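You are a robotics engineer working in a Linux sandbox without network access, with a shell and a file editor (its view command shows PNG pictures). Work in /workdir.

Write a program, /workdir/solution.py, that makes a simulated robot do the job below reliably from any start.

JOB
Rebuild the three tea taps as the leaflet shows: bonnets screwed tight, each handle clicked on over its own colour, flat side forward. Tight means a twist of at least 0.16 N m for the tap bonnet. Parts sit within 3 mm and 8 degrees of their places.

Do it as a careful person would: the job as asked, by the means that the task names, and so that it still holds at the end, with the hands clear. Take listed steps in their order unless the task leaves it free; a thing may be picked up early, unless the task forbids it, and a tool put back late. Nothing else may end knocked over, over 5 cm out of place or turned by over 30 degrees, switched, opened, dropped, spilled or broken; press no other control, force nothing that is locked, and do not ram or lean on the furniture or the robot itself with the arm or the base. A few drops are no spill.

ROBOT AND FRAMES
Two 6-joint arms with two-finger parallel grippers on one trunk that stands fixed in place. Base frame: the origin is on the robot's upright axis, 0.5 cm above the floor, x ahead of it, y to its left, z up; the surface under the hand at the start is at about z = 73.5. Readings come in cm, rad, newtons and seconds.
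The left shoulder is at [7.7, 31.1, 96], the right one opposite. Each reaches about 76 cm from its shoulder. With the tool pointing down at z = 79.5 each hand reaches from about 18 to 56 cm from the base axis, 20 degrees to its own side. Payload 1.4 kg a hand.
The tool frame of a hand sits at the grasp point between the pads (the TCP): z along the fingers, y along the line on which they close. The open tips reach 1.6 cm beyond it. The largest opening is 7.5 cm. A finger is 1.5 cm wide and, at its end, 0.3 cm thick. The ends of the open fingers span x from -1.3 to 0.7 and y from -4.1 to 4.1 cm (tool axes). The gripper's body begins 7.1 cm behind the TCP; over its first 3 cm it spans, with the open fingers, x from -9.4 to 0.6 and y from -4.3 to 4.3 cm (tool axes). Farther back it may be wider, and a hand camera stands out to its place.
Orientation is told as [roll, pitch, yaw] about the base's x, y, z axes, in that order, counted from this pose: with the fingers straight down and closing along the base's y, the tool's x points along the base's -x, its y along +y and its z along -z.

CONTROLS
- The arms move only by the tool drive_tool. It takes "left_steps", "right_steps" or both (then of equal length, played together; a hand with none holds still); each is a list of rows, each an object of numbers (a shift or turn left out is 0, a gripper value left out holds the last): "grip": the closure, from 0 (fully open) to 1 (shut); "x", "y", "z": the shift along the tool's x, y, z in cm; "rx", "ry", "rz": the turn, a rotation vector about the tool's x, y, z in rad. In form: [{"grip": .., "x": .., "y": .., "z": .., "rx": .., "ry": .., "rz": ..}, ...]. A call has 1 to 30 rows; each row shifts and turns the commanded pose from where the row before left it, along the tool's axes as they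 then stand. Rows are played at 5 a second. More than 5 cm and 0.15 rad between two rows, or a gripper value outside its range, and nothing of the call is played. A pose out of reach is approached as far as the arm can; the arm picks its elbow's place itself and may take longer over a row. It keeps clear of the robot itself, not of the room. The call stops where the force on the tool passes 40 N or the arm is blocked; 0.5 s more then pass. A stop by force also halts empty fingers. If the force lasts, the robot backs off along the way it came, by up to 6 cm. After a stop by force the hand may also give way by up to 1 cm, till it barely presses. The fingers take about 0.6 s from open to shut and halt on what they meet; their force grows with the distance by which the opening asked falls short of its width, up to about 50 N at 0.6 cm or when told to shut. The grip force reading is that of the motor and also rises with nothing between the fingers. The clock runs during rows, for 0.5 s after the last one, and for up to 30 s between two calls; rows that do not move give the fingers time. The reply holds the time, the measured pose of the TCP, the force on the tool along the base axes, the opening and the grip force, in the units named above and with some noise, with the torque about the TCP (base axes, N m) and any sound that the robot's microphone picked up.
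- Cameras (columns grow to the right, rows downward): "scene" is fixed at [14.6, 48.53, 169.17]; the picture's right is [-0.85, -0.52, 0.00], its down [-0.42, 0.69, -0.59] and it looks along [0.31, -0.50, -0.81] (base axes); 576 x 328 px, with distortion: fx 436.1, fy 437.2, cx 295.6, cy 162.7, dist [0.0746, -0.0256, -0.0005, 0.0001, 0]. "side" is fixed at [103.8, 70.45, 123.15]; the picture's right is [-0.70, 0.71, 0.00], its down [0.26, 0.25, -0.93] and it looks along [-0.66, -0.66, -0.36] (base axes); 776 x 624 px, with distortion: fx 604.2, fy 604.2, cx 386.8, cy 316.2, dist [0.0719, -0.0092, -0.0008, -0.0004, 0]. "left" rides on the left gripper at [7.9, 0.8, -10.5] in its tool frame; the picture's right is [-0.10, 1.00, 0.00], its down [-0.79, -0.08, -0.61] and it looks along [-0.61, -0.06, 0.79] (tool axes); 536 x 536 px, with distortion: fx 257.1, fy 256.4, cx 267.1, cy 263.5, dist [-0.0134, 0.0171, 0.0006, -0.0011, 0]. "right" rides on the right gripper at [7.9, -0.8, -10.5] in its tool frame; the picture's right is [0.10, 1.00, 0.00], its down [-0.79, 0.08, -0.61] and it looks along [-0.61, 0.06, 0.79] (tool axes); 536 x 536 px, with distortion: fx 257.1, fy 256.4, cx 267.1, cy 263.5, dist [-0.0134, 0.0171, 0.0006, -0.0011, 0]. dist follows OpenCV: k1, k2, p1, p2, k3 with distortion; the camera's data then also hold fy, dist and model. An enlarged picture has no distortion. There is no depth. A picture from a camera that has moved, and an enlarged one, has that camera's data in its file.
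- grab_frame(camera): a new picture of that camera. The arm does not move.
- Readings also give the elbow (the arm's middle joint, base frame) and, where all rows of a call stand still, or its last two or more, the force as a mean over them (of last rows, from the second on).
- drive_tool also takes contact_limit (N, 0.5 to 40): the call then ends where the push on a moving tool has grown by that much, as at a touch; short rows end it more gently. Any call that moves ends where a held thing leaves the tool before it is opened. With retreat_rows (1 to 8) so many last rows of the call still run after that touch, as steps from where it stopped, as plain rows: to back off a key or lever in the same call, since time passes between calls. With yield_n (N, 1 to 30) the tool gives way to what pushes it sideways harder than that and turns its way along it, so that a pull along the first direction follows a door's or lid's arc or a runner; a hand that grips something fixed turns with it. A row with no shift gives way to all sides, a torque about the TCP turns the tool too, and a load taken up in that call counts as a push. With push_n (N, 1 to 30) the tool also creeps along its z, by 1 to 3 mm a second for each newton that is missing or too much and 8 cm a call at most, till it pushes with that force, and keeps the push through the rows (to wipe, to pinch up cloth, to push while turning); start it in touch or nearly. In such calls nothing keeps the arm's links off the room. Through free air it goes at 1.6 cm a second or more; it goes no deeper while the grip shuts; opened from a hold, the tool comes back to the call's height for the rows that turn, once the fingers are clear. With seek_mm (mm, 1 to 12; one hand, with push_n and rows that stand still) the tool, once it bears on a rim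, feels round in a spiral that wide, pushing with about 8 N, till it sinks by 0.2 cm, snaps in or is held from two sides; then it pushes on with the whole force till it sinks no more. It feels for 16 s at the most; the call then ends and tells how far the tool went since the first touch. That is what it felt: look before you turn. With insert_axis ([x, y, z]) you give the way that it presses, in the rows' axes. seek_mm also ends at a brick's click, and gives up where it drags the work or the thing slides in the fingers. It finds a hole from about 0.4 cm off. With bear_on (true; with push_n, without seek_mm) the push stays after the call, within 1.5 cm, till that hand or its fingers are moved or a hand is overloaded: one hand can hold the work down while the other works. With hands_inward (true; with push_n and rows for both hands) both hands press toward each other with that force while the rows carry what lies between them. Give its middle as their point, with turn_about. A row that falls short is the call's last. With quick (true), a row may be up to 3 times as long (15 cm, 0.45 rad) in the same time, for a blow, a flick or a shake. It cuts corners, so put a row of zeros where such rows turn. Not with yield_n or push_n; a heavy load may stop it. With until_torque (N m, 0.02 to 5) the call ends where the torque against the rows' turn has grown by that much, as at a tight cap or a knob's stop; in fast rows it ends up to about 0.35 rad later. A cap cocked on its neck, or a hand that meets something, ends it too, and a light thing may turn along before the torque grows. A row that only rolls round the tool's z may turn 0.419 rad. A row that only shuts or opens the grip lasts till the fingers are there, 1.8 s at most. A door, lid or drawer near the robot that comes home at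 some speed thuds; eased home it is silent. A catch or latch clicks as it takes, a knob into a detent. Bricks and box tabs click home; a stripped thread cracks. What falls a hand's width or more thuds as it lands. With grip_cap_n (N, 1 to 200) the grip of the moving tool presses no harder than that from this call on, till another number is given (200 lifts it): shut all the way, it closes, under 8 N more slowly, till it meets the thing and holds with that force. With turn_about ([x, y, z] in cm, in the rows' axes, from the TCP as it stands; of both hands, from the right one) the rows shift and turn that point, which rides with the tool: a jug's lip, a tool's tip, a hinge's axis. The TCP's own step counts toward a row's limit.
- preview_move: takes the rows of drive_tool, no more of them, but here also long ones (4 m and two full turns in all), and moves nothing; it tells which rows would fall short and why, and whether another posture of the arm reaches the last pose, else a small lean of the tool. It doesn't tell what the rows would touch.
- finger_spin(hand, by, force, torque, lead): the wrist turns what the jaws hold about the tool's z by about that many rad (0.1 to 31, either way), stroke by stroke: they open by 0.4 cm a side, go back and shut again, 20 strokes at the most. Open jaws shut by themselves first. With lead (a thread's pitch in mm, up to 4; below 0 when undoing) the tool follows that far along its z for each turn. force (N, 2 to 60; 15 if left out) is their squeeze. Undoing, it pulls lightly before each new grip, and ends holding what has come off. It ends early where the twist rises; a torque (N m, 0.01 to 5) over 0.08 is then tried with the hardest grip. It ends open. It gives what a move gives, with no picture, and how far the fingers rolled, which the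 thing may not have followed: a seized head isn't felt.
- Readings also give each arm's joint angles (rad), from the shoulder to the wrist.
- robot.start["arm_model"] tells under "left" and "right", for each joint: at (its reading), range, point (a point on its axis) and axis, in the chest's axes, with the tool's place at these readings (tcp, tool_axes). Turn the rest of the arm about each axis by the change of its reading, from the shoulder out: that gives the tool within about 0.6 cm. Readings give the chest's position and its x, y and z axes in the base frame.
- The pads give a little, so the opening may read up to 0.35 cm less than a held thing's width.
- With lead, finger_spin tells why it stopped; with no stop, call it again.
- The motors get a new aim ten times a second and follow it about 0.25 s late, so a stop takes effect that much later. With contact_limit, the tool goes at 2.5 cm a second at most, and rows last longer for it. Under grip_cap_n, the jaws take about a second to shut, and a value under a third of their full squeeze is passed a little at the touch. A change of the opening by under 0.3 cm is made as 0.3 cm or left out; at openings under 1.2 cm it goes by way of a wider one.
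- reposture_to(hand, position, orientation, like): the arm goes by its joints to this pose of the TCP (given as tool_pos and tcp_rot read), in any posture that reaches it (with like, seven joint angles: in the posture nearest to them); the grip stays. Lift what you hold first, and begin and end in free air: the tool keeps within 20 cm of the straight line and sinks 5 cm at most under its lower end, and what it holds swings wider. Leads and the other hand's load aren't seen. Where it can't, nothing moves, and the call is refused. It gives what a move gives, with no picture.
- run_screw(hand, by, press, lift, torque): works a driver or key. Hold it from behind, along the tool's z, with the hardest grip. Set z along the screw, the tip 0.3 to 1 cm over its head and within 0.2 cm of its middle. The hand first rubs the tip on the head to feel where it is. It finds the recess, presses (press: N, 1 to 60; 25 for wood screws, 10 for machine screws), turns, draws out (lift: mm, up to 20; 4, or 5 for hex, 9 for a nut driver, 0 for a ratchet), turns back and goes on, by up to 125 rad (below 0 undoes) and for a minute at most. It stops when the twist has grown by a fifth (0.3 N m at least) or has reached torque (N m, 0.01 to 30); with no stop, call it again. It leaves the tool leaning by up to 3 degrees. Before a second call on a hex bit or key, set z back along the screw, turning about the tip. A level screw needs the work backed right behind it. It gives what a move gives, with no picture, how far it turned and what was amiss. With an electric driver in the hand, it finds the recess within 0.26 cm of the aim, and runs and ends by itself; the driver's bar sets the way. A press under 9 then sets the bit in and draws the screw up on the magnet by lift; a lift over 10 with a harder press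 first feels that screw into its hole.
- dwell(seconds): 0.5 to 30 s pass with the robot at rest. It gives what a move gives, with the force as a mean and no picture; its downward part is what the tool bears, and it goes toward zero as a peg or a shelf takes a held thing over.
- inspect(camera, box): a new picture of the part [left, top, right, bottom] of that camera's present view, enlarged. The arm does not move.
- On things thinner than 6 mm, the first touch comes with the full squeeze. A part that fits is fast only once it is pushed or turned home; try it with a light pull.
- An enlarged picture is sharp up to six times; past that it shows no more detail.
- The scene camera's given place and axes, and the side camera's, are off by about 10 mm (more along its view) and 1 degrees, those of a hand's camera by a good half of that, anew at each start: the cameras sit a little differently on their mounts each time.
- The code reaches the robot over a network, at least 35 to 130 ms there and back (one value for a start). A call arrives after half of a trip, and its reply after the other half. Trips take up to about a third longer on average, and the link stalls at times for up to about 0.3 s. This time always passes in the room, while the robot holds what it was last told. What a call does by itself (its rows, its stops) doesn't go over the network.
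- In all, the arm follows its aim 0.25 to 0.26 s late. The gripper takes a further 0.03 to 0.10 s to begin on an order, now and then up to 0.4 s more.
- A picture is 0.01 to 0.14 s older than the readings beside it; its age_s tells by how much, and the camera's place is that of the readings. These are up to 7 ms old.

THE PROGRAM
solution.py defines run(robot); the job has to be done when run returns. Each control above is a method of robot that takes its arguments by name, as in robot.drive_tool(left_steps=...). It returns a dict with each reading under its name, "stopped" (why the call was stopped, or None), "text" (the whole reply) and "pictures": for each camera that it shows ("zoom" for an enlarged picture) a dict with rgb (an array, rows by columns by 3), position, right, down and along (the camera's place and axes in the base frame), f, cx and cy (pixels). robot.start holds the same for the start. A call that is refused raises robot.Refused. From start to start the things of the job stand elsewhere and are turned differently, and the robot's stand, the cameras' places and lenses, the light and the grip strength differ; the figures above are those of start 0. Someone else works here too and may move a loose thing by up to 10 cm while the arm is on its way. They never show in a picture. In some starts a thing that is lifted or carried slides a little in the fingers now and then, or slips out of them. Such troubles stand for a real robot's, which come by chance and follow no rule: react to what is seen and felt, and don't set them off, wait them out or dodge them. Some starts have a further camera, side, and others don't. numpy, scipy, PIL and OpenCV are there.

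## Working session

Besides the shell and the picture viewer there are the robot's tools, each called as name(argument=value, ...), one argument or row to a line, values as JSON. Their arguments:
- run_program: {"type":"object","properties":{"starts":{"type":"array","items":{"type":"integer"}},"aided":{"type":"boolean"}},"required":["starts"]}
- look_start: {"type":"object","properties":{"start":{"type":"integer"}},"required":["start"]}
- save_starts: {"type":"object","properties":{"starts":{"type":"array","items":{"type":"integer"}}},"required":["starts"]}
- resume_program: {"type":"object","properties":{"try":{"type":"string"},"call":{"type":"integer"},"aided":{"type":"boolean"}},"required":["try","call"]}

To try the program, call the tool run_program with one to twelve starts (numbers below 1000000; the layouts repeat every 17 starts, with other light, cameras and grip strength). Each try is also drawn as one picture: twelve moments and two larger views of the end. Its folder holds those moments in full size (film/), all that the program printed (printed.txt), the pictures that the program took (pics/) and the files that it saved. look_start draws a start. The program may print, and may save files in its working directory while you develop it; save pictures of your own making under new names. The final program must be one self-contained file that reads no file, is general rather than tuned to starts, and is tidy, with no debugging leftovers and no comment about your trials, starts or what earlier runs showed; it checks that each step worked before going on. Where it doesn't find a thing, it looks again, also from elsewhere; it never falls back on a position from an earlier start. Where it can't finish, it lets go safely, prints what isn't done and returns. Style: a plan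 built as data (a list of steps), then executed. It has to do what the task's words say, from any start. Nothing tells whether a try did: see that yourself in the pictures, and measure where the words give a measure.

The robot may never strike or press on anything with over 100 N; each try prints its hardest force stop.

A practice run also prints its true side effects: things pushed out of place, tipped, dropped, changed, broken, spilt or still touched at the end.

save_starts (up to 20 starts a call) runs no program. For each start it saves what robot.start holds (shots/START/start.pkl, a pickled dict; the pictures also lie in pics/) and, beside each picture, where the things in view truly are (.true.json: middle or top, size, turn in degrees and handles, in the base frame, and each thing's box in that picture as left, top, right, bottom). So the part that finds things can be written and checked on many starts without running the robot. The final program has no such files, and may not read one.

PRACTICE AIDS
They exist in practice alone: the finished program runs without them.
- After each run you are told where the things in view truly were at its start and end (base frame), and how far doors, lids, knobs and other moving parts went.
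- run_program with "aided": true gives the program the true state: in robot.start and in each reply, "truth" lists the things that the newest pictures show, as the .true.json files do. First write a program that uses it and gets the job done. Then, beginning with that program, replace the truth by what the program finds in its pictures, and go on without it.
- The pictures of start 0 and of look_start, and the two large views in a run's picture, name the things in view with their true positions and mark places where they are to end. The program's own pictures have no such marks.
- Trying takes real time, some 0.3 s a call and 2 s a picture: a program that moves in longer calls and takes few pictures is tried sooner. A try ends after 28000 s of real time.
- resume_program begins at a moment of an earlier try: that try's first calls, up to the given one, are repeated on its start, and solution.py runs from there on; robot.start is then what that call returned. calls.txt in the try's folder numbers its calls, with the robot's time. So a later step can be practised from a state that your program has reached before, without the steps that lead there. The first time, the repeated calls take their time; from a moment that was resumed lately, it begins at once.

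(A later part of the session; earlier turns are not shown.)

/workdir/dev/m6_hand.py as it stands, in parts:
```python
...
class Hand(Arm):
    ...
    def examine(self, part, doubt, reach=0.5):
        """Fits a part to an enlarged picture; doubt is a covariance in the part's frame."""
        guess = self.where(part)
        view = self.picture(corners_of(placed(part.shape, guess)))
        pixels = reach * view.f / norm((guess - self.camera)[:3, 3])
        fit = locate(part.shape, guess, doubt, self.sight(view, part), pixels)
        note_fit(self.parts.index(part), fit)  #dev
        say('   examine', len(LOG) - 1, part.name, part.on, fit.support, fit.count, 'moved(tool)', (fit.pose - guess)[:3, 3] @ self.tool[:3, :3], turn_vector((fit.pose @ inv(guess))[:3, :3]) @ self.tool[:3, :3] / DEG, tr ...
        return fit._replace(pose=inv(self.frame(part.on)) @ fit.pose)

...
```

```bash
cd /workdir && grep -B14 "PICK stem" runs/010_start0/out.txt | grep -vE "look|servo" | sed 's/  */ /g;s/moved(tool)//;s/ d \[.*//'; sed -n '/examine 125/,/examine 154/p' runs/010_start0/out.txt | grep lower | awk 'NR%2' | sed 's/  */ /g' | tr '\n' ';'; python3 dev/v.py 010_start0 69 125 -h 300 -n
```

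```text
 examine 56 plug left 0.40 211  [ 0.01 0.01 -0.01] [ 0. 0.11 -0.01] TRUE [50.2, -3.5, 84.7] tilt 0 yaw -109.0
 lower 57 [0.03 0.02 0.91] [ 0.9 -0.6 0.2] 2.11
 lower 58 [-0.01 0.05 0.57] [-1.8 0.7 0. ] 2.11
 lower 59 [ 0.04 -0.04 0.4 ] [-1.1 -0.8 0.8] 2.11
 lower 60 [ 0.15 -0.06 0.31] [-3.5 3. 0.4] 2.11
 lower 61 [ 0.1 -0.07 0.3 ] [-2.4 1.3 3.4] 2.11
 lower 62 [ 0.09 -0.05 0.27] [-1.8 1.5 4. ] 2.11
 examine 64 plug left 0.43 132  [-0.11 0. 0.14] [-0.01 -0.27 -0.01] TRUE [50.2, -3.6, 83.8] tilt 0 yaw -109.0
 lowered False [ 0.26 -0.14 9.09]
 examine 69 plug stand 0.62 199  [-0.04 0.01 -0.13] [ 0.19 -0.5 -0.09] TRUE [50.2, -3.6, 83.8] tilt 0 yaw -109.0
 now at [-0.02 0.02 9.22]
PICK stem tilt 33.00 yaw -8.54 -26.77 0.06 0.06
 lower 126 [ 0.08 -0.05 2.34] [-4.1 1.7 5.6] 0.69; lower 128 [ 0.01 -0.03 1.97] [-1.9 0.5 9.9] 0.69; lower 130 [ 0.03 -0.08 1.95] [-5. 2.6 6.9] 0.69; lower 132 [ 0.08 -0.08 1.79] [-5.6 2.8 6.7] 0.69; lower 134 [0.02 0. 1.5 ] [-2. 1.2 9.4] 0.69; lower 136 [ 0.08 -0.04 1.46] [-3.4 2. 6.9] 0.69; lower 138 [ 0.05 -0.07 1.42] [-2.6 1.2 7.9] 0.69; lower 140 [ 0.06 -0.05 1.28] [-0.4 -0.4 8.6] 0.69; lower 142 [ 0.03 -0.09 1.26] [-4.2 2. 7.3] 0.69; lower 144 [ 0.01 -0.18 1.04] [-2.3 1.7 8.6] 0.69; lower 146 [ 0.02 -0.08 0.79] [-2.6 1.9 9.7] 0.69; lower 148 [ 0.09 -0.05 0.69] [-1.5 0.5 9.2] 0.69; lower 150 [ 0.12 -0.03 0.64] [-2.2 1.7 6.3] 0.69; lower 152 [ 0.06 -0.03 0.07] [-4.7 2.8 10.3] 0.69;
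```

View /workdir/tmp/a.png

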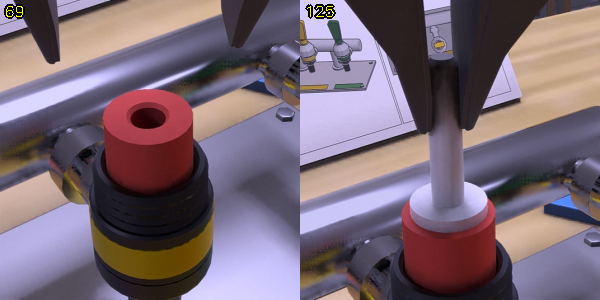

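```bash
cd /workdir && ls -la dev runs && wc -l dev/*.py
```

```text
dev:
total 104
drwxr-xr-x 2 agent agent 4096 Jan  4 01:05 .
drwxr-xr-x 8 agent agent 4096 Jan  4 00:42 ..
-rw-r--r-- 1 agent agent 3088 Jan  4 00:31 ba.py
-rw-r--r-- 1 agent agent 4117 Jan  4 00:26 base0.py
-rw-r--r-- 1 agent agent  924 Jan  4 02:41 build.py
-rw-r--r-- 1 agent agent 1610 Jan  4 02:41 devlog.py
-rw-r--r-- 1 agent agent 2314 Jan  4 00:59 m1_geom.py
-rw-r--r-- 1 agent agent 9845 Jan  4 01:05 m2_shape.py
-rw-r--r-- 1 agent agent 4626 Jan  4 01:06 m3_things.py
-rw-r--r-- 1 agent agent 8206 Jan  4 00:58 m4_vision.py
-rw-r--r-- 1 agent agent 7179 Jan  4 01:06 m5_arm.py
-rw-r--r-- 1 agent agent 7602 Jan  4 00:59 m6_hand.py
-rw-r--r-- 1 agent agent 3474 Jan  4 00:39 pm.py
-rw-r--r-- 1 agent agent 3165 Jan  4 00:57 util.py
-rw-r--r-- 1 agent agent 1209 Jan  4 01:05 v.py
-rw-r--r-- 1 agent agent 1708 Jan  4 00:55 x1.py
-rw-r--r-- 1 agent agent 8155 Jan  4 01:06 x2.py

runs:
total 72
drwxr-xr-x 18 agent agent 4096 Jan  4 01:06 .
drwxr-xr-x  8 agent agent 4096 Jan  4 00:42 ..
drwxr-xr-x  4 agent agent 4096 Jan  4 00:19 002_start0
drwxr-xr-x  4 agent agent 4096 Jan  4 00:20 003_start11
drwxr-xr-x  3 agent agent 4096 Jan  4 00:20 004_start4
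drwxr-xr-x  4 agent agent 4096 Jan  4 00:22 005_start0
drwxr-xr-x  4 agent agent 4096 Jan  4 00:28 006_start0
drwxr-xr-x  4 agent agent 4096 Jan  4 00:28 006_start17
drwxr-xr-x  4 agent agent 4096 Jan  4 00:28 006_start34
drwxr-xr-x  4 agent agent 4096 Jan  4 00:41 007_start0
drwxr-xr-x  4 agent agent 4096 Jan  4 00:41 007_start13
drwxr-xr-x  4 agent agent 4096 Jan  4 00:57 008_start0
drwxr-xr-x  4 agent agent 4096 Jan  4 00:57 008_start11
drwxr-xr-x  4 agent agent 4096 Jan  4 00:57 008_start3
drwxr-xr-x  4 agent agent 4096 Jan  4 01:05 009_start0
drwxr-xr-x  4 agent agent 4096 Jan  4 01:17 010_start0
drwxr-xr-x  4 agent agent 4096 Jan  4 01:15 010_start17
drwxr-xr-x  3 agent agent 4096 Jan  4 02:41 010_start34
   50 dev/ba.py
   77 dev/base0.py
   18 dev/build.py
   24 dev/devlog.py
   94 dev/m1_geom.py
  213 dev/m2_shape.py
  106 dev/m3_things.py
  149 dev/m4_vision.py
  139 dev/m5_arm.py
  144 dev/m6_hand.py
   43 dev/pm.py
   52 dev/util.py
   29 dev/v.py
   28 dev/x1.py
  143 dev/x2.py
 1309 total
```

```bash
cd /workdir/dev && cat build.py devlog.py m1_geom.py m2_shape.py m3_things.py
```

```text
"""python3 dev/build.py [final | experiment.py]: joins the modules into solution.py"""
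import sys,glob,re
D='/workdir/dev/';mode=sys.argv[1] if len(sys.argv)>1 else 'dev'
out=[]
for f in sorted(glob.glob(D+'m[0-9]*.py')):
    L=[l for l in open(f).read().split('\n') if not re.match(r'from m\d\w* import \*',l)]
    if mode=='final': L=[l for l in L if not l.endswith('#dev')]
    out.append('\n'.join(L).strip('\n'))
    if mode!='final' and f.endswith('m1_geom.py'): out.append(open(D+'devlog.py').read())
if mode not in('final','dev'): out.append(open(D+mode).read())
if mode!='final': out.append('''_run=run
def run(robot):
    import traceback
    try: _run(robot)
    except (Exception,Budget): say(traceback.format_exc());print(traceback.format_exc()[-600:])
    finally: save_log()''')
open('/workdir/solution.py','w').write('\n\n\n'.join(out)+'\n')
compile(open('/workdir/solution.py').read(),'solution.py','exec')
import pickle as _pk, time as _tm
np.set_printoptions(precision=2, suppress=True, linewidth=200)
LOG = []
def say(*a):
    open('out.txt', 'a').write(' '.join('%.2f' % x if isinstance(x, (float, np.floating)) else str(x) for x in a) + '\n')
class Budget(BaseException): pass
def note_move(arm):
    if len(LOG) > 2600: raise Budget()
    r = {a: b for a, b in arm.reply.items() if a != 'pictures'}
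    LOG.append(dict(kind='move', side=arm.side, aim=arm.aim, read=arm.read, skew=arm.skew, q=arm.angles, qa=arm.chain.solve(arm.aim, arm.angles)[0], r=r))
    extra = [l for l in r['text'].split('\n') if not l.startswith(('left', 'right', 'chest', 'time'))]
    if extra or r['stopped']: say('   !!', len(LOG), r['time'], r['stopped'], extra)
def note_pic(arm, reply, **k):
    p = dict(list(reply['pictures'].values())[0]); p['rgb'] = cv2.imencode('.png', np.asarray(p['rgb']))[1]
    LOG.append(dict(kind='pic', side=arm.side, pic=p, read=arm.read, skew=arm.skew, w=arm.opening, truth=reply.get('truth'), text=reply['text'], **k))
def save_log():
    _pk.dump(LOG, open('log.pkl', 'wb'))
def note_fit(what, fit):
    [e for e in LOG if e['kind'] == 'pic'][-1]['fits'].append((what, fit.pose, fit.support))
def true_near(part, at):
    T = [t for t in [e for e in LOG if e['kind'] == 'pic'][-1]['truth'] or [] if part.name in t['name']]
    if not T: return ''
    c = carry(at, (0, 0, dict(plug=1, stem=1.6, spring=1, bonnet=1.5, handle=3.2)[part.name])); t = min(T, key=lambda t: norm(c - t['centre']))
    return 'TRUE %s tilt %s yaw %s d %s' % (t['centre'], t['tilt'], t['yaw'], (c - t['centre']).round(1))
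import functools
import itertools
from collections import namedtuple

import cv2
import numpy as np
from scipy.optimize import least_squares
from scipy.spatial import ConvexHull
from scipy.spatial.transform import Rotation

# ---------------------------------------------------------------- poses
# A pose is a 4 x 4 matrix, a twist is (shift, rotation vector); lengths are in cm.

UP = np.array([0.0, 0.0, 1.0])
TOOL_DOWN = np.diag([-1.0, 1.0, -1.0])
DEG = np.pi / 180
norm = np.linalg.norm


def unit(v):
    return v / np.maximum(norm(v, axis=-1, keepdims=True), 1e-12)


def wrap(angle, period=2 * np.pi):
    return (angle + period / 2) % period - period / 2


def turn(vector):
    return cv2.Rodrigues(np.asarray(vector, float))[0]


def turn_vector(rotation):
    return Rotation.from_matrix(rotation).as_rotvec()


def pose(place=(0, 0, 0), rotation=np.eye(3)):
    out = np.eye(4)
    out[:3, :3], out[:3, 3] = rotation, place
    return out


def flat_pose(x, y, z, yaw=0.0):
    return pose((x, y, z), turn(UP * yaw))


def raised(p, height):
    return pose(UP * height) @ p


def about(point, rotation):
    """The motion that turns things about a point."""
    return pose(point - rotation @ point, rotation)


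def inv(p):
    return pose(-p[:3, :3].T @ p[:3, 3], p[:3, :3].T)


def carry(p, points):
    return np.asarray(points, float) @ p[:3, :3].T + p[:3, 3]


def from_twist(twist):
    return pose(twist[:3], turn(twist[3:]))


def to_twist(p):
    return np.r_[p[:3, 3], turn_vector(p[:3, :3])]


def yaw_of(p):
    return np.arctan2(-p[0, 1], p[1, 1])


def lean_of(p):
    """Angle between a pose's z and the z of the frame that it is given in."""
    return np.arccos(np.clip(p[2, 2], -1, 1))


def align(a, b):
    """The least rotation that takes the unit vector a to b."""
    axis = np.cross(a, b)
    return turn(unit(axis) * np.arctan2(norm(axis), a @ b))


def spread(shift, angle, frame=np.eye(4)):
    """Covariance of a twist that has these deviations along and about the axes of frame."""
    rotation, place = frame[:3, :3], frame[:3, 3]
    adjoint = np.zeros((6, 6))
    adjoint[:3, :3] = adjoint[3:, 3:] = rotation
    adjoint[:3, 3:] = np.cross(place, rotation.T).T
    root = adjoint * np.r_[np.broadcast_to(shift, 3), np.broadcast_to(angle, 3)]
    return root @ root.T

from m1_geom import *  #dev

# ---------------------------------------------------------------- shapes
# A shape is a set of solids. Seen from a point, it gives the edges that a picture should show:
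# rows of place, tangent, outward direction and the tint that fades across the edge.

TINTS = {"red": (1, -0.5, -0.5), "yellow": (0.5, 0.5, -1), "green": (-0.6, 1, -0.4),
         "blue": (-1, 0, 1), "black": (-1, -1, -1), "bright": (1, 1, 1), "any": (0, 0, 0)}


def edge_rows(places, tangents, outward, tint):
    rows = np.empty((len(places), 12))
    rows[:, :3], rows[:, 3:6], rows[:, 6:9], rows[:, 9:] = places, tangents, outward, TINTS[tint]
    return rows


def line_edge(a, b, outward, tint, step):
    a, b = np.asarray(a, float), np.asarray(b, float)
    count = int(norm(b - a) / step + 0.5)
    share = (np.arange(count)[:, None] + 0.5) / max(count, 1)
    return edge_rows(a + share * (b - a), unit(b - a), outward, tint)


def arc_edge(radius, z, first, last, outward, tint, step):
    count = int(abs(last - first) * radius / step + 0.5)
    angle = first + (np.arange(count) + 0.5) / max(count, 1) * (last - first)
    radial = np.c_[np.cos(angle), np.sin(angle), np.zeros(count)]
    return edge_rows(radial * radius + UP * z, radial[:, [1, 0, 2]] * (-1, 1, 0),
                     radial * outward[0] + UP * outward[1], tint)


class Lathe:
    """A turned solid. profile: (radius, z) from the bottom up; creases: profile index -> tint
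    above that ring; holes: (radius, tint) of rings that show on the top face."""

    def __init__(self, profile, tint, creases=None, holes=()):
        self.profile = np.array([(0, profile[0][1]), *profile, (0, profile[-1][1])], float)
        self.tint, self.creases, self.holes = tint, creases or {}, holes
        self.normals = unit(np.diff(self.profile, axis=0)[:, ::-1] * (1, -1))

    def edges(self, eye, step):
        if self.tint is None:
            return []
        heading, reach = np.arctan2(eye[1], eye[0]), np.hypot(eye[0], eye[1])
        (radius, z), (side, rise) = self.profile[:-1].T, self.normals.T
        facing = np.arccos(np.clip((side * radius + rise * (z - eye[2])) / (side * reach + 1e-9), -1, 1))
        rows = []
        for k, half in enumerate(facing):
            for sign in (1, -1) if 0 < half < np.pi else ():
                angle = heading + sign * half
                axes = np.array([(np.cos(angle), np.sin(angle), 0), UP])
                rows.append(line_edge(*self.profile[k:k + 2] @ axes, self.normals[k] @ axes, self.tint, step))
        for k in range(1, len(facing)):
            below, above = self.normals[k - 1:k + 1]
            near, far = sorted(facing[k - 1:k + 1])
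            for sign in (1, -1) if below[0] * above[1] > below[1] * above[0] else ():
                rows.append(arc_edge(*self.profile[k], heading + sign * near, heading + sign * far,
                                     below + above, self.tint, step))
            if k - 1 in self.creases:
                rows.append(arc_edge(*self.profile[k], heading - 0.9 * near, heading + 0.9 * near,
                                     unit(self.profile[k - 1] - self.profile[k]), self.creases[k - 1], step))
        for hole, tint in self.holes if eye[2] - self.profile[-1, 1] > 0.15 * reach else ():
            rows.append(arc_edge(hole, self.profile[-1, 1], 0, 2 * np.pi, (1, 0), tint, step))
        return rows

    def hides(self, places, eye, margin):
        low, high = self.profile[:-1], self.profile[1:]
        tall = high[:, 1] - low[:, 1] > 1e-6
        low, high = low[tall], high[tall]
        way = eye - places
        climb = np.where(abs(way[:, 2:]) < 1e-9, 1e-9, way[:, 2:])
        ends = np.array([low[:, 1], high[:, 1]])
        ends[0, 0] -= margin
        ends[1, -1] += margin
        first, last = np.clip(np.sort((ends[:, None] - places[:, 2:]) / climb, axis=0), 0, 1)
        slope = (high[:, 0] - low[:, 0]) / (high[:, 1] - low[:, 1])
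        start, growth = low[:, 0] + margin + slope * (places[:, 2:] - low[:, 1]), slope * climb
        a = (way[:, :2] ** 2).sum(1, keepdims=True) - growth ** 2
        b = (way[:, :2] * places[:, :2]).sum(1, keepdims=True) - start * growth
        c = (places[:, :2] ** 2).sum(1, keepdims=True) - start ** 2
        t = np.array([first, last, np.clip(-b / np.maximum(a, 1e-9), first, last)])
        return ((((a * t + 2 * b) * t + c).min(0) < 0) & (last > first)).any(1)

    def distance(self, places):
        flat = np.c_[norm(places[:, :2], axis=1), places[:, 2]]
        offset, way = flat[:, None] - self.profile[:-1], np.diff(self.profile, axis=0)
        share = np.clip((offset * way).sum(2) / (way ** 2).sum(1), 0, 1)
        inside = flat[:, 0] < np.interp(flat[:, 1], self.profile[1:-1, 1], self.profile[1:-1, 0], 0, 0)
        return norm(offset - share[..., None] * way, axis=2).min(1) * np.where(inside, -1, 1)

    def corners(self):
        angle = np.arange(16) * np.pi / 8
        return np.array([(r * np.cos(a), r * np.sin(a), z) for r, z in self.profile[1:-1] for a in angle])


class Coil(Lathe):
    """A wire wound round z. climb: (turns, z) along it. It hides things as a full cylinder would."""

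    def __init__(self, radius, wire, climb):
        turns, heights = np.transpose(climb)
        super().__init__([(radius + wire, heights[0] - wire), (radius + wire, heights[-1] + wire)], "any")
        self.radius, self.wire, self.turns, self.heights = radius, wire, turns, heights

    def edges(self, eye, step):
        along = np.arange(0, self.turns[-1], 1.5 * step / (2 * np.pi * self.radius))
        radial = np.c_[np.cos(2 * np.pi * along), np.sin(2 * np.pi * along), 0 * along]
        core = radial * self.radius + UP * np.interp(along, self.turns, self.heights)[:, None]
        tangent, to_eye = unit(np.gradient(core, axis=0)), unit(eye - core)
        nearest_turn = abs(along - (self.turns[-1] if eye[2] > self.heights.mean() else 0)) < 0.9
        front = nearest_turn | (radial @ unit(eye * (1, 1, 0)) > 0.2)
        side = unit(np.cross(tangent, to_eye))
        return [edge_rows(core + sign * self.wire * side, tangent, sign * side, "any")[front] for sign in (1, -1)]

    def hides(self, places, eye, margin):
        own = (margin < 0) & (abs(self.distance(places)) < 2.1 * self.wire)
        return super().hides(places, eye, margin) & ~own


class Block:
    """A convex solid given by its corners; with a tint, its outline shows."""

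    def __init__(self, corners, tint=None):
        self.points, self.tint = np.array(corners, float), tint
        hull = ConvexHull(self.points)
        self.faces = hull.equations
        self.ridges = [(face, other, np.delete(hull.simplices[face], k))
                       for face, others in enumerate(hull.neighbors) for k, other in enumerate(others)]

    def edges(self, eye, step):
        front = self.faces[:, :3] @ eye + self.faces[:, 3] > 0
        return [line_edge(*self.points[ends], self.faces[face, :3] + self.faces[other, :3], self.tint, step)
                for face, other, ends in self.ridges if self.tint and front[face] and not front[other]]

    def hides(self, places, eye, margin):
        height = places @ self.faces[:, :3].T + self.faces[:, 3] - margin
        rate = (eye - places) @ self.faces[:, :3].T + 1e-12
        t = -height / rate
        return np.where(rate < 0, t, 0).max(1).clip(0) < np.where(rate > 0, t, 1).min(1).clip(None, 1)

    def distance(self, places):
        return (places @ self.faces[:, :3].T + self.faces[:, 3]).max(1)

    def corners(self):
        return self.points


class Union:
    """Solids of one colour, of which only the common outline shows."""

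    def __init__(self, *solids):
        self.solids = solids

    def edges(self, eye, step):
        out = []
        for solid in self.solids:
            rows = np.vstack([np.empty((0, 12)), *solid.edges(eye, step)])
            behind = eye + 2 * (rows[:, :3] + 0.04 * unit(rows[:, 6:9]) - eye)
            rest = shape_of(*(other for other in self.solids if other is not solid))
            out.append(rows[~hidden(rest, behind, eye, 0)])
        return out

    def hides(self, places, eye, margin):
        return hidden(shape_of(*self.solids), places, eye, margin)

    def distance(self, places):
        return distance_to(shape_of(*self.solids), places)

    def corners(self):
        return np.vstack([solid.corners() for solid in self.solids])


def box(xs, ys, zs, tint=None):
    return Block(list(itertools.product(xs, ys, zs)), tint)


def placed(shape, at):
    """A shape is a list of (solid, pose); this gives it in the frame in which it stands at `at`."""
    return [(solid, at @ p) for solid, p in shape]


def shape_of(*solids):
    return [(solid, np.eye(4)) for solid in solids]


def hidden(shape, places, eye, margin):
    out = np.zeros(len(places), bool)
    for solid, p in shape:
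        back = inv(p)
        out |= solid.hides(carry(back, places), carry(back, eye), margin)
    return out


def distance_to(shape, places):
    return np.min([np.full(len(places), np.inf)] + [solid.distance(carry(inv(p), places)) for solid, p in shape], 0)


def corners_of(shape):
    return np.vstack([np.empty((0, 3))] + [carry(p, solid.corners()) for solid, p in shape])


def edges_of(shape, eye, pitch, others=()):
    """Edges of a shape that are seen from eye, about pitch (rad) apart and clear of other shapes."""
    out = [np.empty((0, 12))]
    for solid, p in shape:
        local = carry(inv(p), eye)
        for rows in solid.edges(local, pitch * max(norm(local), 8)):
            rows[:, :9] = (rows[:, :9].reshape(-1, 3) @ p[:3, :3].T).reshape(-1, 9)
            rows[:, :3] += p[:3, 3]
            out.append(rows)
    rows = np.vstack(out)
    rows = rows[~hidden(shape, rows[:, :3], eye, -0.03)]
    return rows[~hidden(others, rows[:, :3], eye, 0.08)]

from m2_shape import *  #dev

# ---------------------------------------------------------------- the things of the job
# A part's frame has z along its axis and its origin where the part bears on its seat.
# The tap stand's and the boards' frames lie on the table, x pointing away from the worker.

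TAPS = {"red": 9.5, "yellow": 0.0, "green": -9.5}
NECK_TOP = 9.7
BOARD_HALF = (9.5, 8.5)
BOARD_TOP = {"drain board": 1.2, "peg board": 0.8}
BOARD_ROWS = (5.5, 0.0, -5.5)

# column: where on its board; width: between the pads; hold: the pads' height on it; squeeze: N;
# seat: its height in the finished tap; entry: the height at which it first meets the tap.
Kind = namedtuple("Kind", "board column width hold squeeze seat entry")
KINDS = {
    "plug": Kind("drain board", -6.0, 2.3, 1.65, 12, 7.0, 9.7),
    "stem": Kind("drain board", 0.0, 0.8, 2.9, 20, 9.0, 9.8),
    "spring": Kind("drain board", 6.0, 1.5, 1.4, 10, 9.3, 13.0),
    "bonnet": Kind("peg board", -5.0, 4.2, 1.0, 25, 8.7, 10.5),
    "handle": Kind("peg board", 4.5, 2.9, 5.2, 40, 11.7, 13.0),
}


def patch(xs, ys, z, tint):
    return box(xs, ys, (z - 0.01, z), tint)


def tap_shape(colour):
    return shape_of(
        Lathe([(0.735, 3.39), (0.84, 5.6), (1.69, 6.46), (1.69, 7.28)], "black"),
        Lathe([(1.71, 7.28), (1.71, 8.29)], colour, {0: colour}),
        Lathe([(1.69, 8.29), (1.69, 8.62), (1.54, 8.72), (1.54, 9.58), (1.5, NECK_TOP)], "black",
              {0: "black"}, [(1.21, "any")]),
        patch((-3.99, -2.01), (-3.79, 3.79), 0.52, colour))


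def stand_shape():
    along_x, along_y = turn((0, np.pi / 2, 0)), turn((np.pi / 2, 0, 0))
    shape = shape_of(patch((-4.23, 8.8), (-14.32, 14.32), 0.5, "any"))
    shape.append((Lathe([(1.58, -12.32), (1.58, 12.32)], "any"), pose((6.5, 0, 7), along_y)))
    for colour, y in TAPS.items():
        shape += placed(tap_shape(colour), pose((0, y, 0)))
        shape.append((Lathe([(0.8, 1.4), (0.8, 3.6), (1.15, 3.6), (1.15, 5)], None), pose((0, y, 7), along_x)))
    post = Lathe([(1.6, 0.5), (1.6, 0.8), (1, 0.8), (1, 6)], None)
    return shape + [(post, pose((6.5, y, 0))) for y in (-4.75, 4.75)]


def board_shape(name):
    (x, y), top = BOARD_HALF, BOARD_TOP[name]
    return shape_of(box((-x, x), (-y, y), (0, top), "blue"))


@functools.cache
def handle_shape(colour):
    levels = ((0.605, 0.88, 1.2), (0.62, 1.44, 6.0), (0.52, 1.2, 6.4))
    corners = [(a * x, b * y, z) for thick, wide, z in levels for a in (1, -1) for b in (1, -1)
               for x, y in ((thick, wide - 0.15), (thick - 0.15, wide))]
    return shape_of(Union(Lathe([(0.92, 0), (0.92, 1.27)], colour), Block(corners, colour)))


PART_SHAPES = {
    "plug": shape_of(Lathe([(0.86, 0), (1.15, 0.39), (1.15, 2)], "red", {2: "any"}, [(0.44, "any")])),
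    "stem": shape_of(Lathe([(0.22, -0.8), (0.39, -0.55), (0.39, 0), (0.95, 0), (0.95, 0.31), (0.4, 0.31), (0.4, 3.75),
                            (0.26, 4)], "any")),
    "spring": [(Coil(0.655, 0.093, [(0, 0.095), (0.6, 0.11), (5.4, 1.89), (6, 1.905)]), flat_pose(0, 0, 0, -np.pi / 2))],
    "bonnet": shape_of(Lathe([(2.09, 0), (2.09, 1.6), (1.2, 3)], "any", {1: "any", 2: "any"}, [(0.476, "any")])),
}


FIXTURE_SHAPES = {"stand": stand_shape(), **{name: board_shape(name) for name in BOARD_TOP}}


class Part:
    """A loose part. It lies at `at` in the frame of `on`: a board, the stand or a hand."""

    def __init__(self, name, on, at):
        self.name, self.kind, self.on, self.at = name, KINDS[name], on, at
        self.colour, self.tap = "any", None

    @property
    def shape(self):
        return handle_shape(self.colour) if self.name == "handle" else PART_SHAPES[self.name]


@functools.cache
def hand_shape(opening):
    """Both fingers and the gripper's body in the tool frame."""
    levels = ((1.6, 0.6, -0.5, -0.04, 0.26), (-0.93, 0.62, -2.79, 0.07, 0.68), (-2.6, 0.64, -4.24, 0.14, 1.33),
              (-4.0, 0.65, -5.73, 0.2, 1.91), (-6.0, 0.6, -9.0, 0.25, 2.8))
    shape = shape_of(box((-9.4, 0.6), (-7, 7), (-12, -5.9)))
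    for side in (1, -1):
        rings = [[(x, side * (opening / 2 + y), z) for x in (front, back) for y in (inner, outer)]
                 for z, front, back, inner, outer in levels]
        shape += shape_of(Union(*(Block(rings[k] + rings[k + 1], "black" if k < 3 else None) for k in range(4))))
    return shape


def board_pattern():
    x, y = BOARD_HALF
    return [((-x - 3, x + 3), (-y - 3, y + 3), "any"), ((-x, x), (-y, y), "blue")]


def stand_pattern():
    labels = [((-4, -2), (y - 3.8, y + 3.8), colour) for colour, y in TAPS.items()]
    return [((-4.2, 0), (-14.3, 14.3), "any"), *labels]
```

```bash
cd /workdir/dev && cat m4_vision.py m5_arm.py
```

```text
from m3_things import *  #dev

# ---------------------------------------------------------------- fitting shapes to pictures

Fit = namedtuple("Fit", "pose cov support count")
Sight = namedtuple("Sight", "view camera others")


class View:
    """A picture without distortion. The camera's frame is right, down, along."""

    def __init__(self, picture):
        self.rgb = np.asarray(picture["rgb"])
        self.f, self.centre = picture["f"], np.array([picture["cx"], picture["cy"]]) - 0.3
        self.size = np.array(self.rgb.shape[1::-1])
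        axes = np.array([picture["right"], picture["down"], picture["along"]]).T
        self.stated = pose(picture["position"], Rotation.from_matrix(axes).as_matrix())
        self.smooth = cv2.GaussianBlur(self.rgb.astype(np.float32), (0, 0), 0.7)
        self.slopes = [cv2.Sobel(self.smooth, -1, *order, scale=0.125) for order in ((1, 0), (0, 1))]

    def project(self, points):
        return self.f * points[..., :2] / np.maximum(points[..., 2:], 1e-3) + self.centre

    def rays(self, pixels):
        flat = (np.asarray(pixels, float) - self.centre) / self.f
        return unit(np.concatenate([flat, np.ones_like(flat[..., :1])], -1))

    def shows(self, pixels, border=2):
        return ((pixels > border) & (pixels < self.size - 1 - border)).all(-1)

    def strength(self, pixels, normals, tints):
        """For a row of pixels per edge: the slope across that edge, and how much it looks like it."""
        gx, gy = (cv2.remap(slope, pixels.astype(np.float32), None, cv2.INTER_LINEAR) for slope in self.slopes)
        nx, ny = normals[:, 0, None, None], normals[:, 1, None, None]
        across = gx * nx + gy * ny
        size, sideways = norm(across, axis=2) + 1e-6, norm(gy * nx - gx * ny, axis=2)
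        fading = -np.einsum("ijk,ik->ij", across, unit(tints)) / size
        sense = np.where(tints.any(1)[:, None], np.clip(fading * 5 + 0.3, 0, 1), 1)
        straight = np.clip(1.5 - 2 * sideways / size, 0, 1)
        return size, sense * straight * size ** 2 / (size ** 2 + 25) * (0.7 + 0.3 * size / (size + 25))


class Trace:
    """The edges of a shape at a pose as one sight should show them."""

    def __init__(self, shape, at, sight, spacing):
        self.view, lens = sight.view, inv(sight.camera) @ at
        rows = edges_of(shape, inv(lens)[:3, 3], spacing / self.view.f, placed(sight.others, inv(at)))
        rows = rows[self.view.shows(self.view.project(carry(lens, rows[:, :3])), 3)]
        self.places, self.tints = rows[:, :3], rows[:, 9:]
        points = carry(lens, self.places)
        self.pixels = self.view.project(points)
        plane = np.cross(points, rows[:, 3:6] @ lens[:3, :3].T)
        plane *= np.where((plane * (rows[:, 6:9] @ lens[:3, :3].T)).sum(1, keepdims=True) < 0, -1, 1)
        plane /= norm(plane[:, :2], axis=1, keepdims=True) + 1e-12
        self.normals = plane[:, :2]
        pull = plane @ lens[:3, :3] * self.view.f / points[:, 2:]
        self.jacobian = np.c_[pull, np.cross(self.places, pull)]

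    def profile(self, reach):
        offsets = np.arange(-reach, reach + 1.0)
        pixels = self.pixels[:, None] + self.normals[:, None] * offsets[:, None]
        return self.view.strength(pixels, self.normals, self.tints)

    def peaks(self, reach):
        """Offsets (px, outward) and scores of the picture's edges that lie across each edge."""
        size, score = self.profile(reach)
        before, here, after = size[:, :-2], size[:, 1:-1], size[:, 2:]
        score = score[:, 1:-1] * ((here >= before) & (here > after))
        nearby = cv2.dilate(size, np.ones((1, 9)))[:, 1:-1]
        offsets = np.arange(1 - reach, reach) + (0.5 * (after - before) / (2 * here - before - after + 1e-9)).clip(-1, 1)
        return offsets, score * np.clip(3 * here / nearby - 0.3, 0, 1)


def refine(shape, guess, cov, sights, start=None, blurs=(5, 3, 1.6, 1.0), spacing=4):
    """Pulls a shape's edges onto the pictures' edges, from coarse to fine; guess and cov are the prior."""
    at, prior = guess if start is None else start, np.linalg.inv(cov)
    for blur in blurs:
        traces = [t for t in (Trace(shape, at, sight, spacing) for sight in sights) if len(t.pixels)]
        if not traces:
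            return Fit(guess, cov, 0.0, 0)
        offsets, scores = (np.vstack(part) for part in zip(*(t.peaks(int(3 * blur + 4)) for t in traces)))
        jacobian = np.vstack([t.jacobian for t in traces])
        gone, step = to_twist(inv(guess) @ at), np.zeros(6)
        for width in np.linspace(1.2, 0.8, 6) * blur:
            weights = scores * np.exp(-0.5 * ((offsets - (jacobian @ step)[:, None]) / width) ** 2)
            total = weights.sum(1)
            target = (weights * offsets).sum(1) / (total + 1e-9)
            trust = total / (total + 0.3) / (1.5 * width) ** 2
            information = jacobian.T @ (jacobian * trust[:, None]) + prior
            step = np.linalg.solve(information, jacobian.T @ (trust * target) - prior @ gone)
        at = at @ from_twist(step)
    near = np.exp(-0.5 * ((offsets - (jacobian @ step)[:, None]) / 1.2) ** 2)
    return Fit(at, np.linalg.inv(information), float((scores * near).max(1).mean()), len(jacobian))


def slide(shape, guess, sight, reach, best=3):
    """Poses that best overlay the picture when the shape's image slides by up to reach pixels."""
    trace = Trace(shape, guess, sight, 6)
    if len(trace.pixels) < 8:
        return [guess]
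    pick = slice(None, None, 1 + len(trace.pixels) // 400)
    line = np.arange(-reach, reach + 1, 2.0)
    shifts = np.dstack(np.meshgrid(line, line)).reshape(-1, 2)
    score = sight.view.strength(trace.pixels[pick, None] + shifts, trace.normals[pick], trace.tints[pick])[1]
    score = cv2.GaussianBlur(score.mean(0).reshape(len(line), -1), (0, 0), 1.0)
    tops = np.where(score == cv2.dilate(score, np.ones((3, 3))), score, 0).ravel()
    middle = trace.pixels.mean(0)
    swings = [align(sight.view.rays(middle), sight.view.rays(middle + shifts[k])) for k in np.argsort(-tops)[:best]]
    return [sight.camera @ pose(rotation=swing) @ inv(sight.camera) @ guess for swing in swings]


def locate(shape, guess, cov, sight, reach):
    """The best fit of a shape whose image may lie up to reach pixels from the guess."""
    fits = [refine(shape, guess, cov, [sight], start, spacing=6) for start in slide(shape, guess, sight, reach)]
    return refine(shape, guess, cov, [sight], max(fits, key=lambda fit: fit.support).pose, (2, 1.2, 0.8))



def chroma(rgb):
    """Colour apart from brightness."""
    return (rgb - rgb.mean(-1, keepdims=True)) / (rgb.mean(-1, keepdims=True) + 25)


def match_pattern(sight, pattern, z, yaws, best=3):
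    """Level poses at which a flat pattern of (xs, ys, tint) patches best matches the picture."""
    cells = np.moveaxis(np.mgrid[15:90:0.5, -65:65:0.5, z:z + 1:2][..., 0], 0, -1)
    pixels = sight.view.project(carry(inv(sight.camera), cells))
    seen = chroma(cv2.remap(sight.view.smooth, pixels.astype(np.float32), None, cv2.INTER_LINEAR))
    inside = sight.view.shows(pixels)
    seen[~inside] = np.median(seen[inside], axis=0)
    spots, scores = np.moveaxis(np.mgrid[-18:18.1:0.5, -18:18.1:0.5], 0, -1), []
    for yaw in yaws:
        x, y = np.moveaxis(spots @ turn(UP * yaw)[:2, :2], -1, 0)
        mask, model = np.zeros(x.shape, bool), np.zeros(x.shape + (3,))
        for xs, ys, tint in pattern:
            within = (xs[0] < x) & (x < xs[1]) & (ys[0] < y) & (y < ys[1])
            mask[within], model[within] = True, TINTS[tint]
        model[mask] -= model[mask].mean(0)
        agreement = sum(cv2.filter2D(seen[..., k], -1, model[..., k]) for k in range(3)) / norm(model)
        variance = cv2.filter2D(seen ** 2, -1, mask * 1.0) - cv2.filter2D(seen, -1, mask * 1.0) ** 2 / mask.sum()
        scores.append(agreement / np.sqrt(variance.sum(-1) + 0.01 * mask.sum()))
    scores, found = np.array(scores), []
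    for _ in range(best):
        k, i, j = np.unravel_index(scores.argmax(), scores.shape)
        found.append(flat_pose(*cells[i, j], yaws[k]))
        say('   pattern', scores.max(), cells[i, j], yaws[k] / DEG)  #dev
        scores[:, norm(cells - cells[i, j], axis=-1) < 5] = -1
    return found
from m4_vision import *  #dev

# ---------------------------------------------------------------- moving an arm

JOINTS = [0, 1, 3, 4, 5, 6]
FRICTION_LAG = np.array([4, 13, 8, 8, 7, 6]) * 1e-3
STIFFNESS = np.array([80, 80, 80, 10, 10, 10]) * 100.0
FULL_OPENING = 7.5


def tool_rotation(yaw, tilt):
    """Fingers down, then tilted so that they point outward along yaw; they close level."""
    return turn(UP * yaw) @ turn((0, -tilt, 0)) @ TOOL_DOWN


class Chain:
    """An arm's kinematics. Joint angles and poses may come in stacks."""

    def __init__(self, start, side):
        model = start["arm_model"][side]
        chest = pose(start["chest position"], Rotation.from_matrix(np.transpose(start["chest axes"])).as_matrix())
        self.home, self.range = np.array(model["at"])[JOINTS], np.array(model["range"])[JOINTS].T
        self.points = carry(chest, model["point"])[JOINTS]
        self.axes = unit(np.array(model["axis"])[JOINTS]) @ chest[:3, :3].T
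        self.tool = chest @ pose(model["tcp"], Rotation.from_matrix(np.transpose(model["tool_axes"])).as_matrix())

    def forward(self, angles):
        """The tool's pose and the Jacobian."""
        moved, points, axes = np.broadcast_to(np.eye(4), angles.shape[:-1] + (4, 4)), [], []
        for point, axis, angle in zip(self.points, self.axes, np.moveaxis(angles - self.home, -1, 0)):
            points.append(moved[..., :3, :3] @ point + moved[..., :3, 3])
            axes.append(moved[..., :3, :3] @ axis)
            screw = np.zeros((4, 4))
            screw[:3, :3], screw[:3, 3] = np.cross(np.eye(3), axis), np.cross(point, axis)
            angle = angle[..., None, None]
            moved = moved @ (np.eye(4) + np.sin(angle) * screw + (1 - np.cos(angle)) * (screw @ screw))
        tool, points, axes = moved @ self.tool, np.stack(points, -1), np.stack(axes, -1)
        return tool, np.concatenate([np.cross(axes, tool[..., :3, 3:] - points, axis=-2), axes], -2)

    def solve(self, goals, seed):
        """Joint angles for poses, and how far (cm) they miss."""
        angles, weight = np.broadcast_to(seed, goals.shape[:-2] + (6,)), np.repeat([1.0, 20.0], 3)
        for _ in range(40):
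            tool, jacobian = self.forward(angles)
            swing = turn_vector(goals[..., :3, :3] @ np.swapaxes(tool[..., :3, :3], -1, -2))
            error = np.concatenate([(goals - tool)[..., :3, 3], swing], -1) * weight
            if abs(error).max() < 1e-3:
                break
            pull = np.swapaxes(jacobian, -1, -2) * weight
            step = np.linalg.solve(pull @ np.swapaxes(pull, -1, -2) + 0.5 * np.eye(6), pull @ error[..., None])[..., 0]
            angles = np.clip(angles + step / np.maximum(1, abs(step).max(-1, keepdims=True) / 0.3), *self.range)
        return angles, norm(error, axis=-1)

    def margin(self, goals):
        """How far (rad) poses keep the joints from their ends and the elbow from stretching."""
        angles, miss = self.solve(np.array(goals), self.home)
        room = np.minimum(angles - self.range[0] - (0, 0, 0.25, 0, 0, 0), self.range[1] - angles)
        return np.where(miss < 0.05, room.min(-1), -1.0)


class Arm:
    """Moves an arm whose joints lag and sag, and whose hand is turned against its readings by skew."""

    def __init__(self, robot, side):
        self.robot, self.side, self.chain = robot, side, Chain(robot.start, side)
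        self.skew, self.sag = np.eye(4), np.zeros(6)
        self.take(robot.start)
        self.aim = self.read

    def take(self, reply):
        own = {key.split("_", 1)[1]: value for key, value in reply.items() if key.startswith(self.side + "_")}
        self.read = pose(own["tool_pos"], Rotation.from_euler("xyz", own["tcp_rot"]).as_matrix() @ TOOL_DOWN)
        self.angles = self.chain.solve(self.read, np.array(own["joint angles"])[JOINTS])[0]
        self.force, self.torque = np.array(own.get("mean force", own["ft_force"])), np.array(own["ft_torque"])
        self.opening, self.reply = own["grip_width"], reply

    @property
    def tool(self):
        return self.read @ self.skew

    def play(self, aims, opening=None, **options):
        """Leads the commanded pose through the aims."""
        rows = []
        for aim in aims:
            twist = to_twist(inv(self.aim) @ aim)
            count = int(max(norm(twist[:3]) / 4.9, norm(twist[3:]) / 0.145)) + 1
            for k in range(count):
                row = np.r_[turn(-twist[3:] * k / count) @ twist[:3], twist[3:]] / count
                rows.append(dict(zip(("x", "y", "z", "rx", "ry", "rz"), row.tolist())))
            self.aim = aim
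        if opening is not None:
            rows[0]["grip"] = float(np.clip(1 - opening / FULL_OPENING, 0, 1))
        for first in range(0, len(rows), 30):
            self.take(self.robot.drive_tool(**{self.side + "_steps": rows[first:first + 30]}, **options))
            note_move(self)  #dev
            if self.reply["stopped"]:
                self.aim = self.read
                break

    def follow(self, poses, push=np.zeros(6), learn=0.3, **options):
        """Takes the tool through poses, ahead by what friction holds back and by what it takes to push
        (N and N cm). The share learn of the miss that remains is put down to sag."""
        before, trend, aims = self.angles, 0, []
        for angles in self.chain.solve(np.array(poses) @ inv(self.skew), self.angles)[0]:
            trend = np.clip(trend + (angles - before) / 0.0025, -2, 2)
            load = self.chain.forward(angles)[1].T @ push / STIFFNESS
            aims.append(self.chain.forward(angles + FRICTION_LAG * np.tanh(trend) + self.sag + load)[0])
            before = angles
        self.play(aims, **options)
        if not self.reply["stopped"]:
            self.sag = np.clip(self.sag + learn * (before - self.angles), -0.03, 0.03)

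    def grip(self, opening, squeeze=15):
        """Moves the fingers and waits till they rest."""
        self.follow([self.tool], learn=0, opening=opening, grip_cap_n=squeeze)
        for _ in range(6):
            before = self.opening
            self.take(self.robot.dwell(seconds=0.5))
            note_move(self)  #dev
            if abs(self.opening - before) < 0.03:
                break

    def line(self, start, goal, step):
        shift, swing = (goal - start)[:3, 3], turn_vector(goal[:3, :3] @ start[:3, :3].T)
        count = int(max(norm(shift) / step, norm(swing) / 0.12)) + 1
        return [pose(start[:3, 3] + share * shift, turn(share * swing) @ start[:3, :3])
                for share in np.arange(1, count + 1) / count]

    def go(self, *goals, step=3.0, **options):
        legs = zip((self.tool, *goals), goals)
        self.follow([p for start, goal in legs for p in self.line(start, goal, step)], **options)

    def settle(self, goal, point=(0, 0, 0), within=0.06, tries=8):
        """Goes to goal till this point of the tool frame is where it should be."""
        for _ in range(tries):
            miss = carry(goal, point) - carry(self.tool, point)
            if norm(miss * (1, 1, 0.5)) < within and norm(to_twist(inv(goal) @ self.tool)[3:]) < 0.015:
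                return
            self.go(goal, step=1.0)
```

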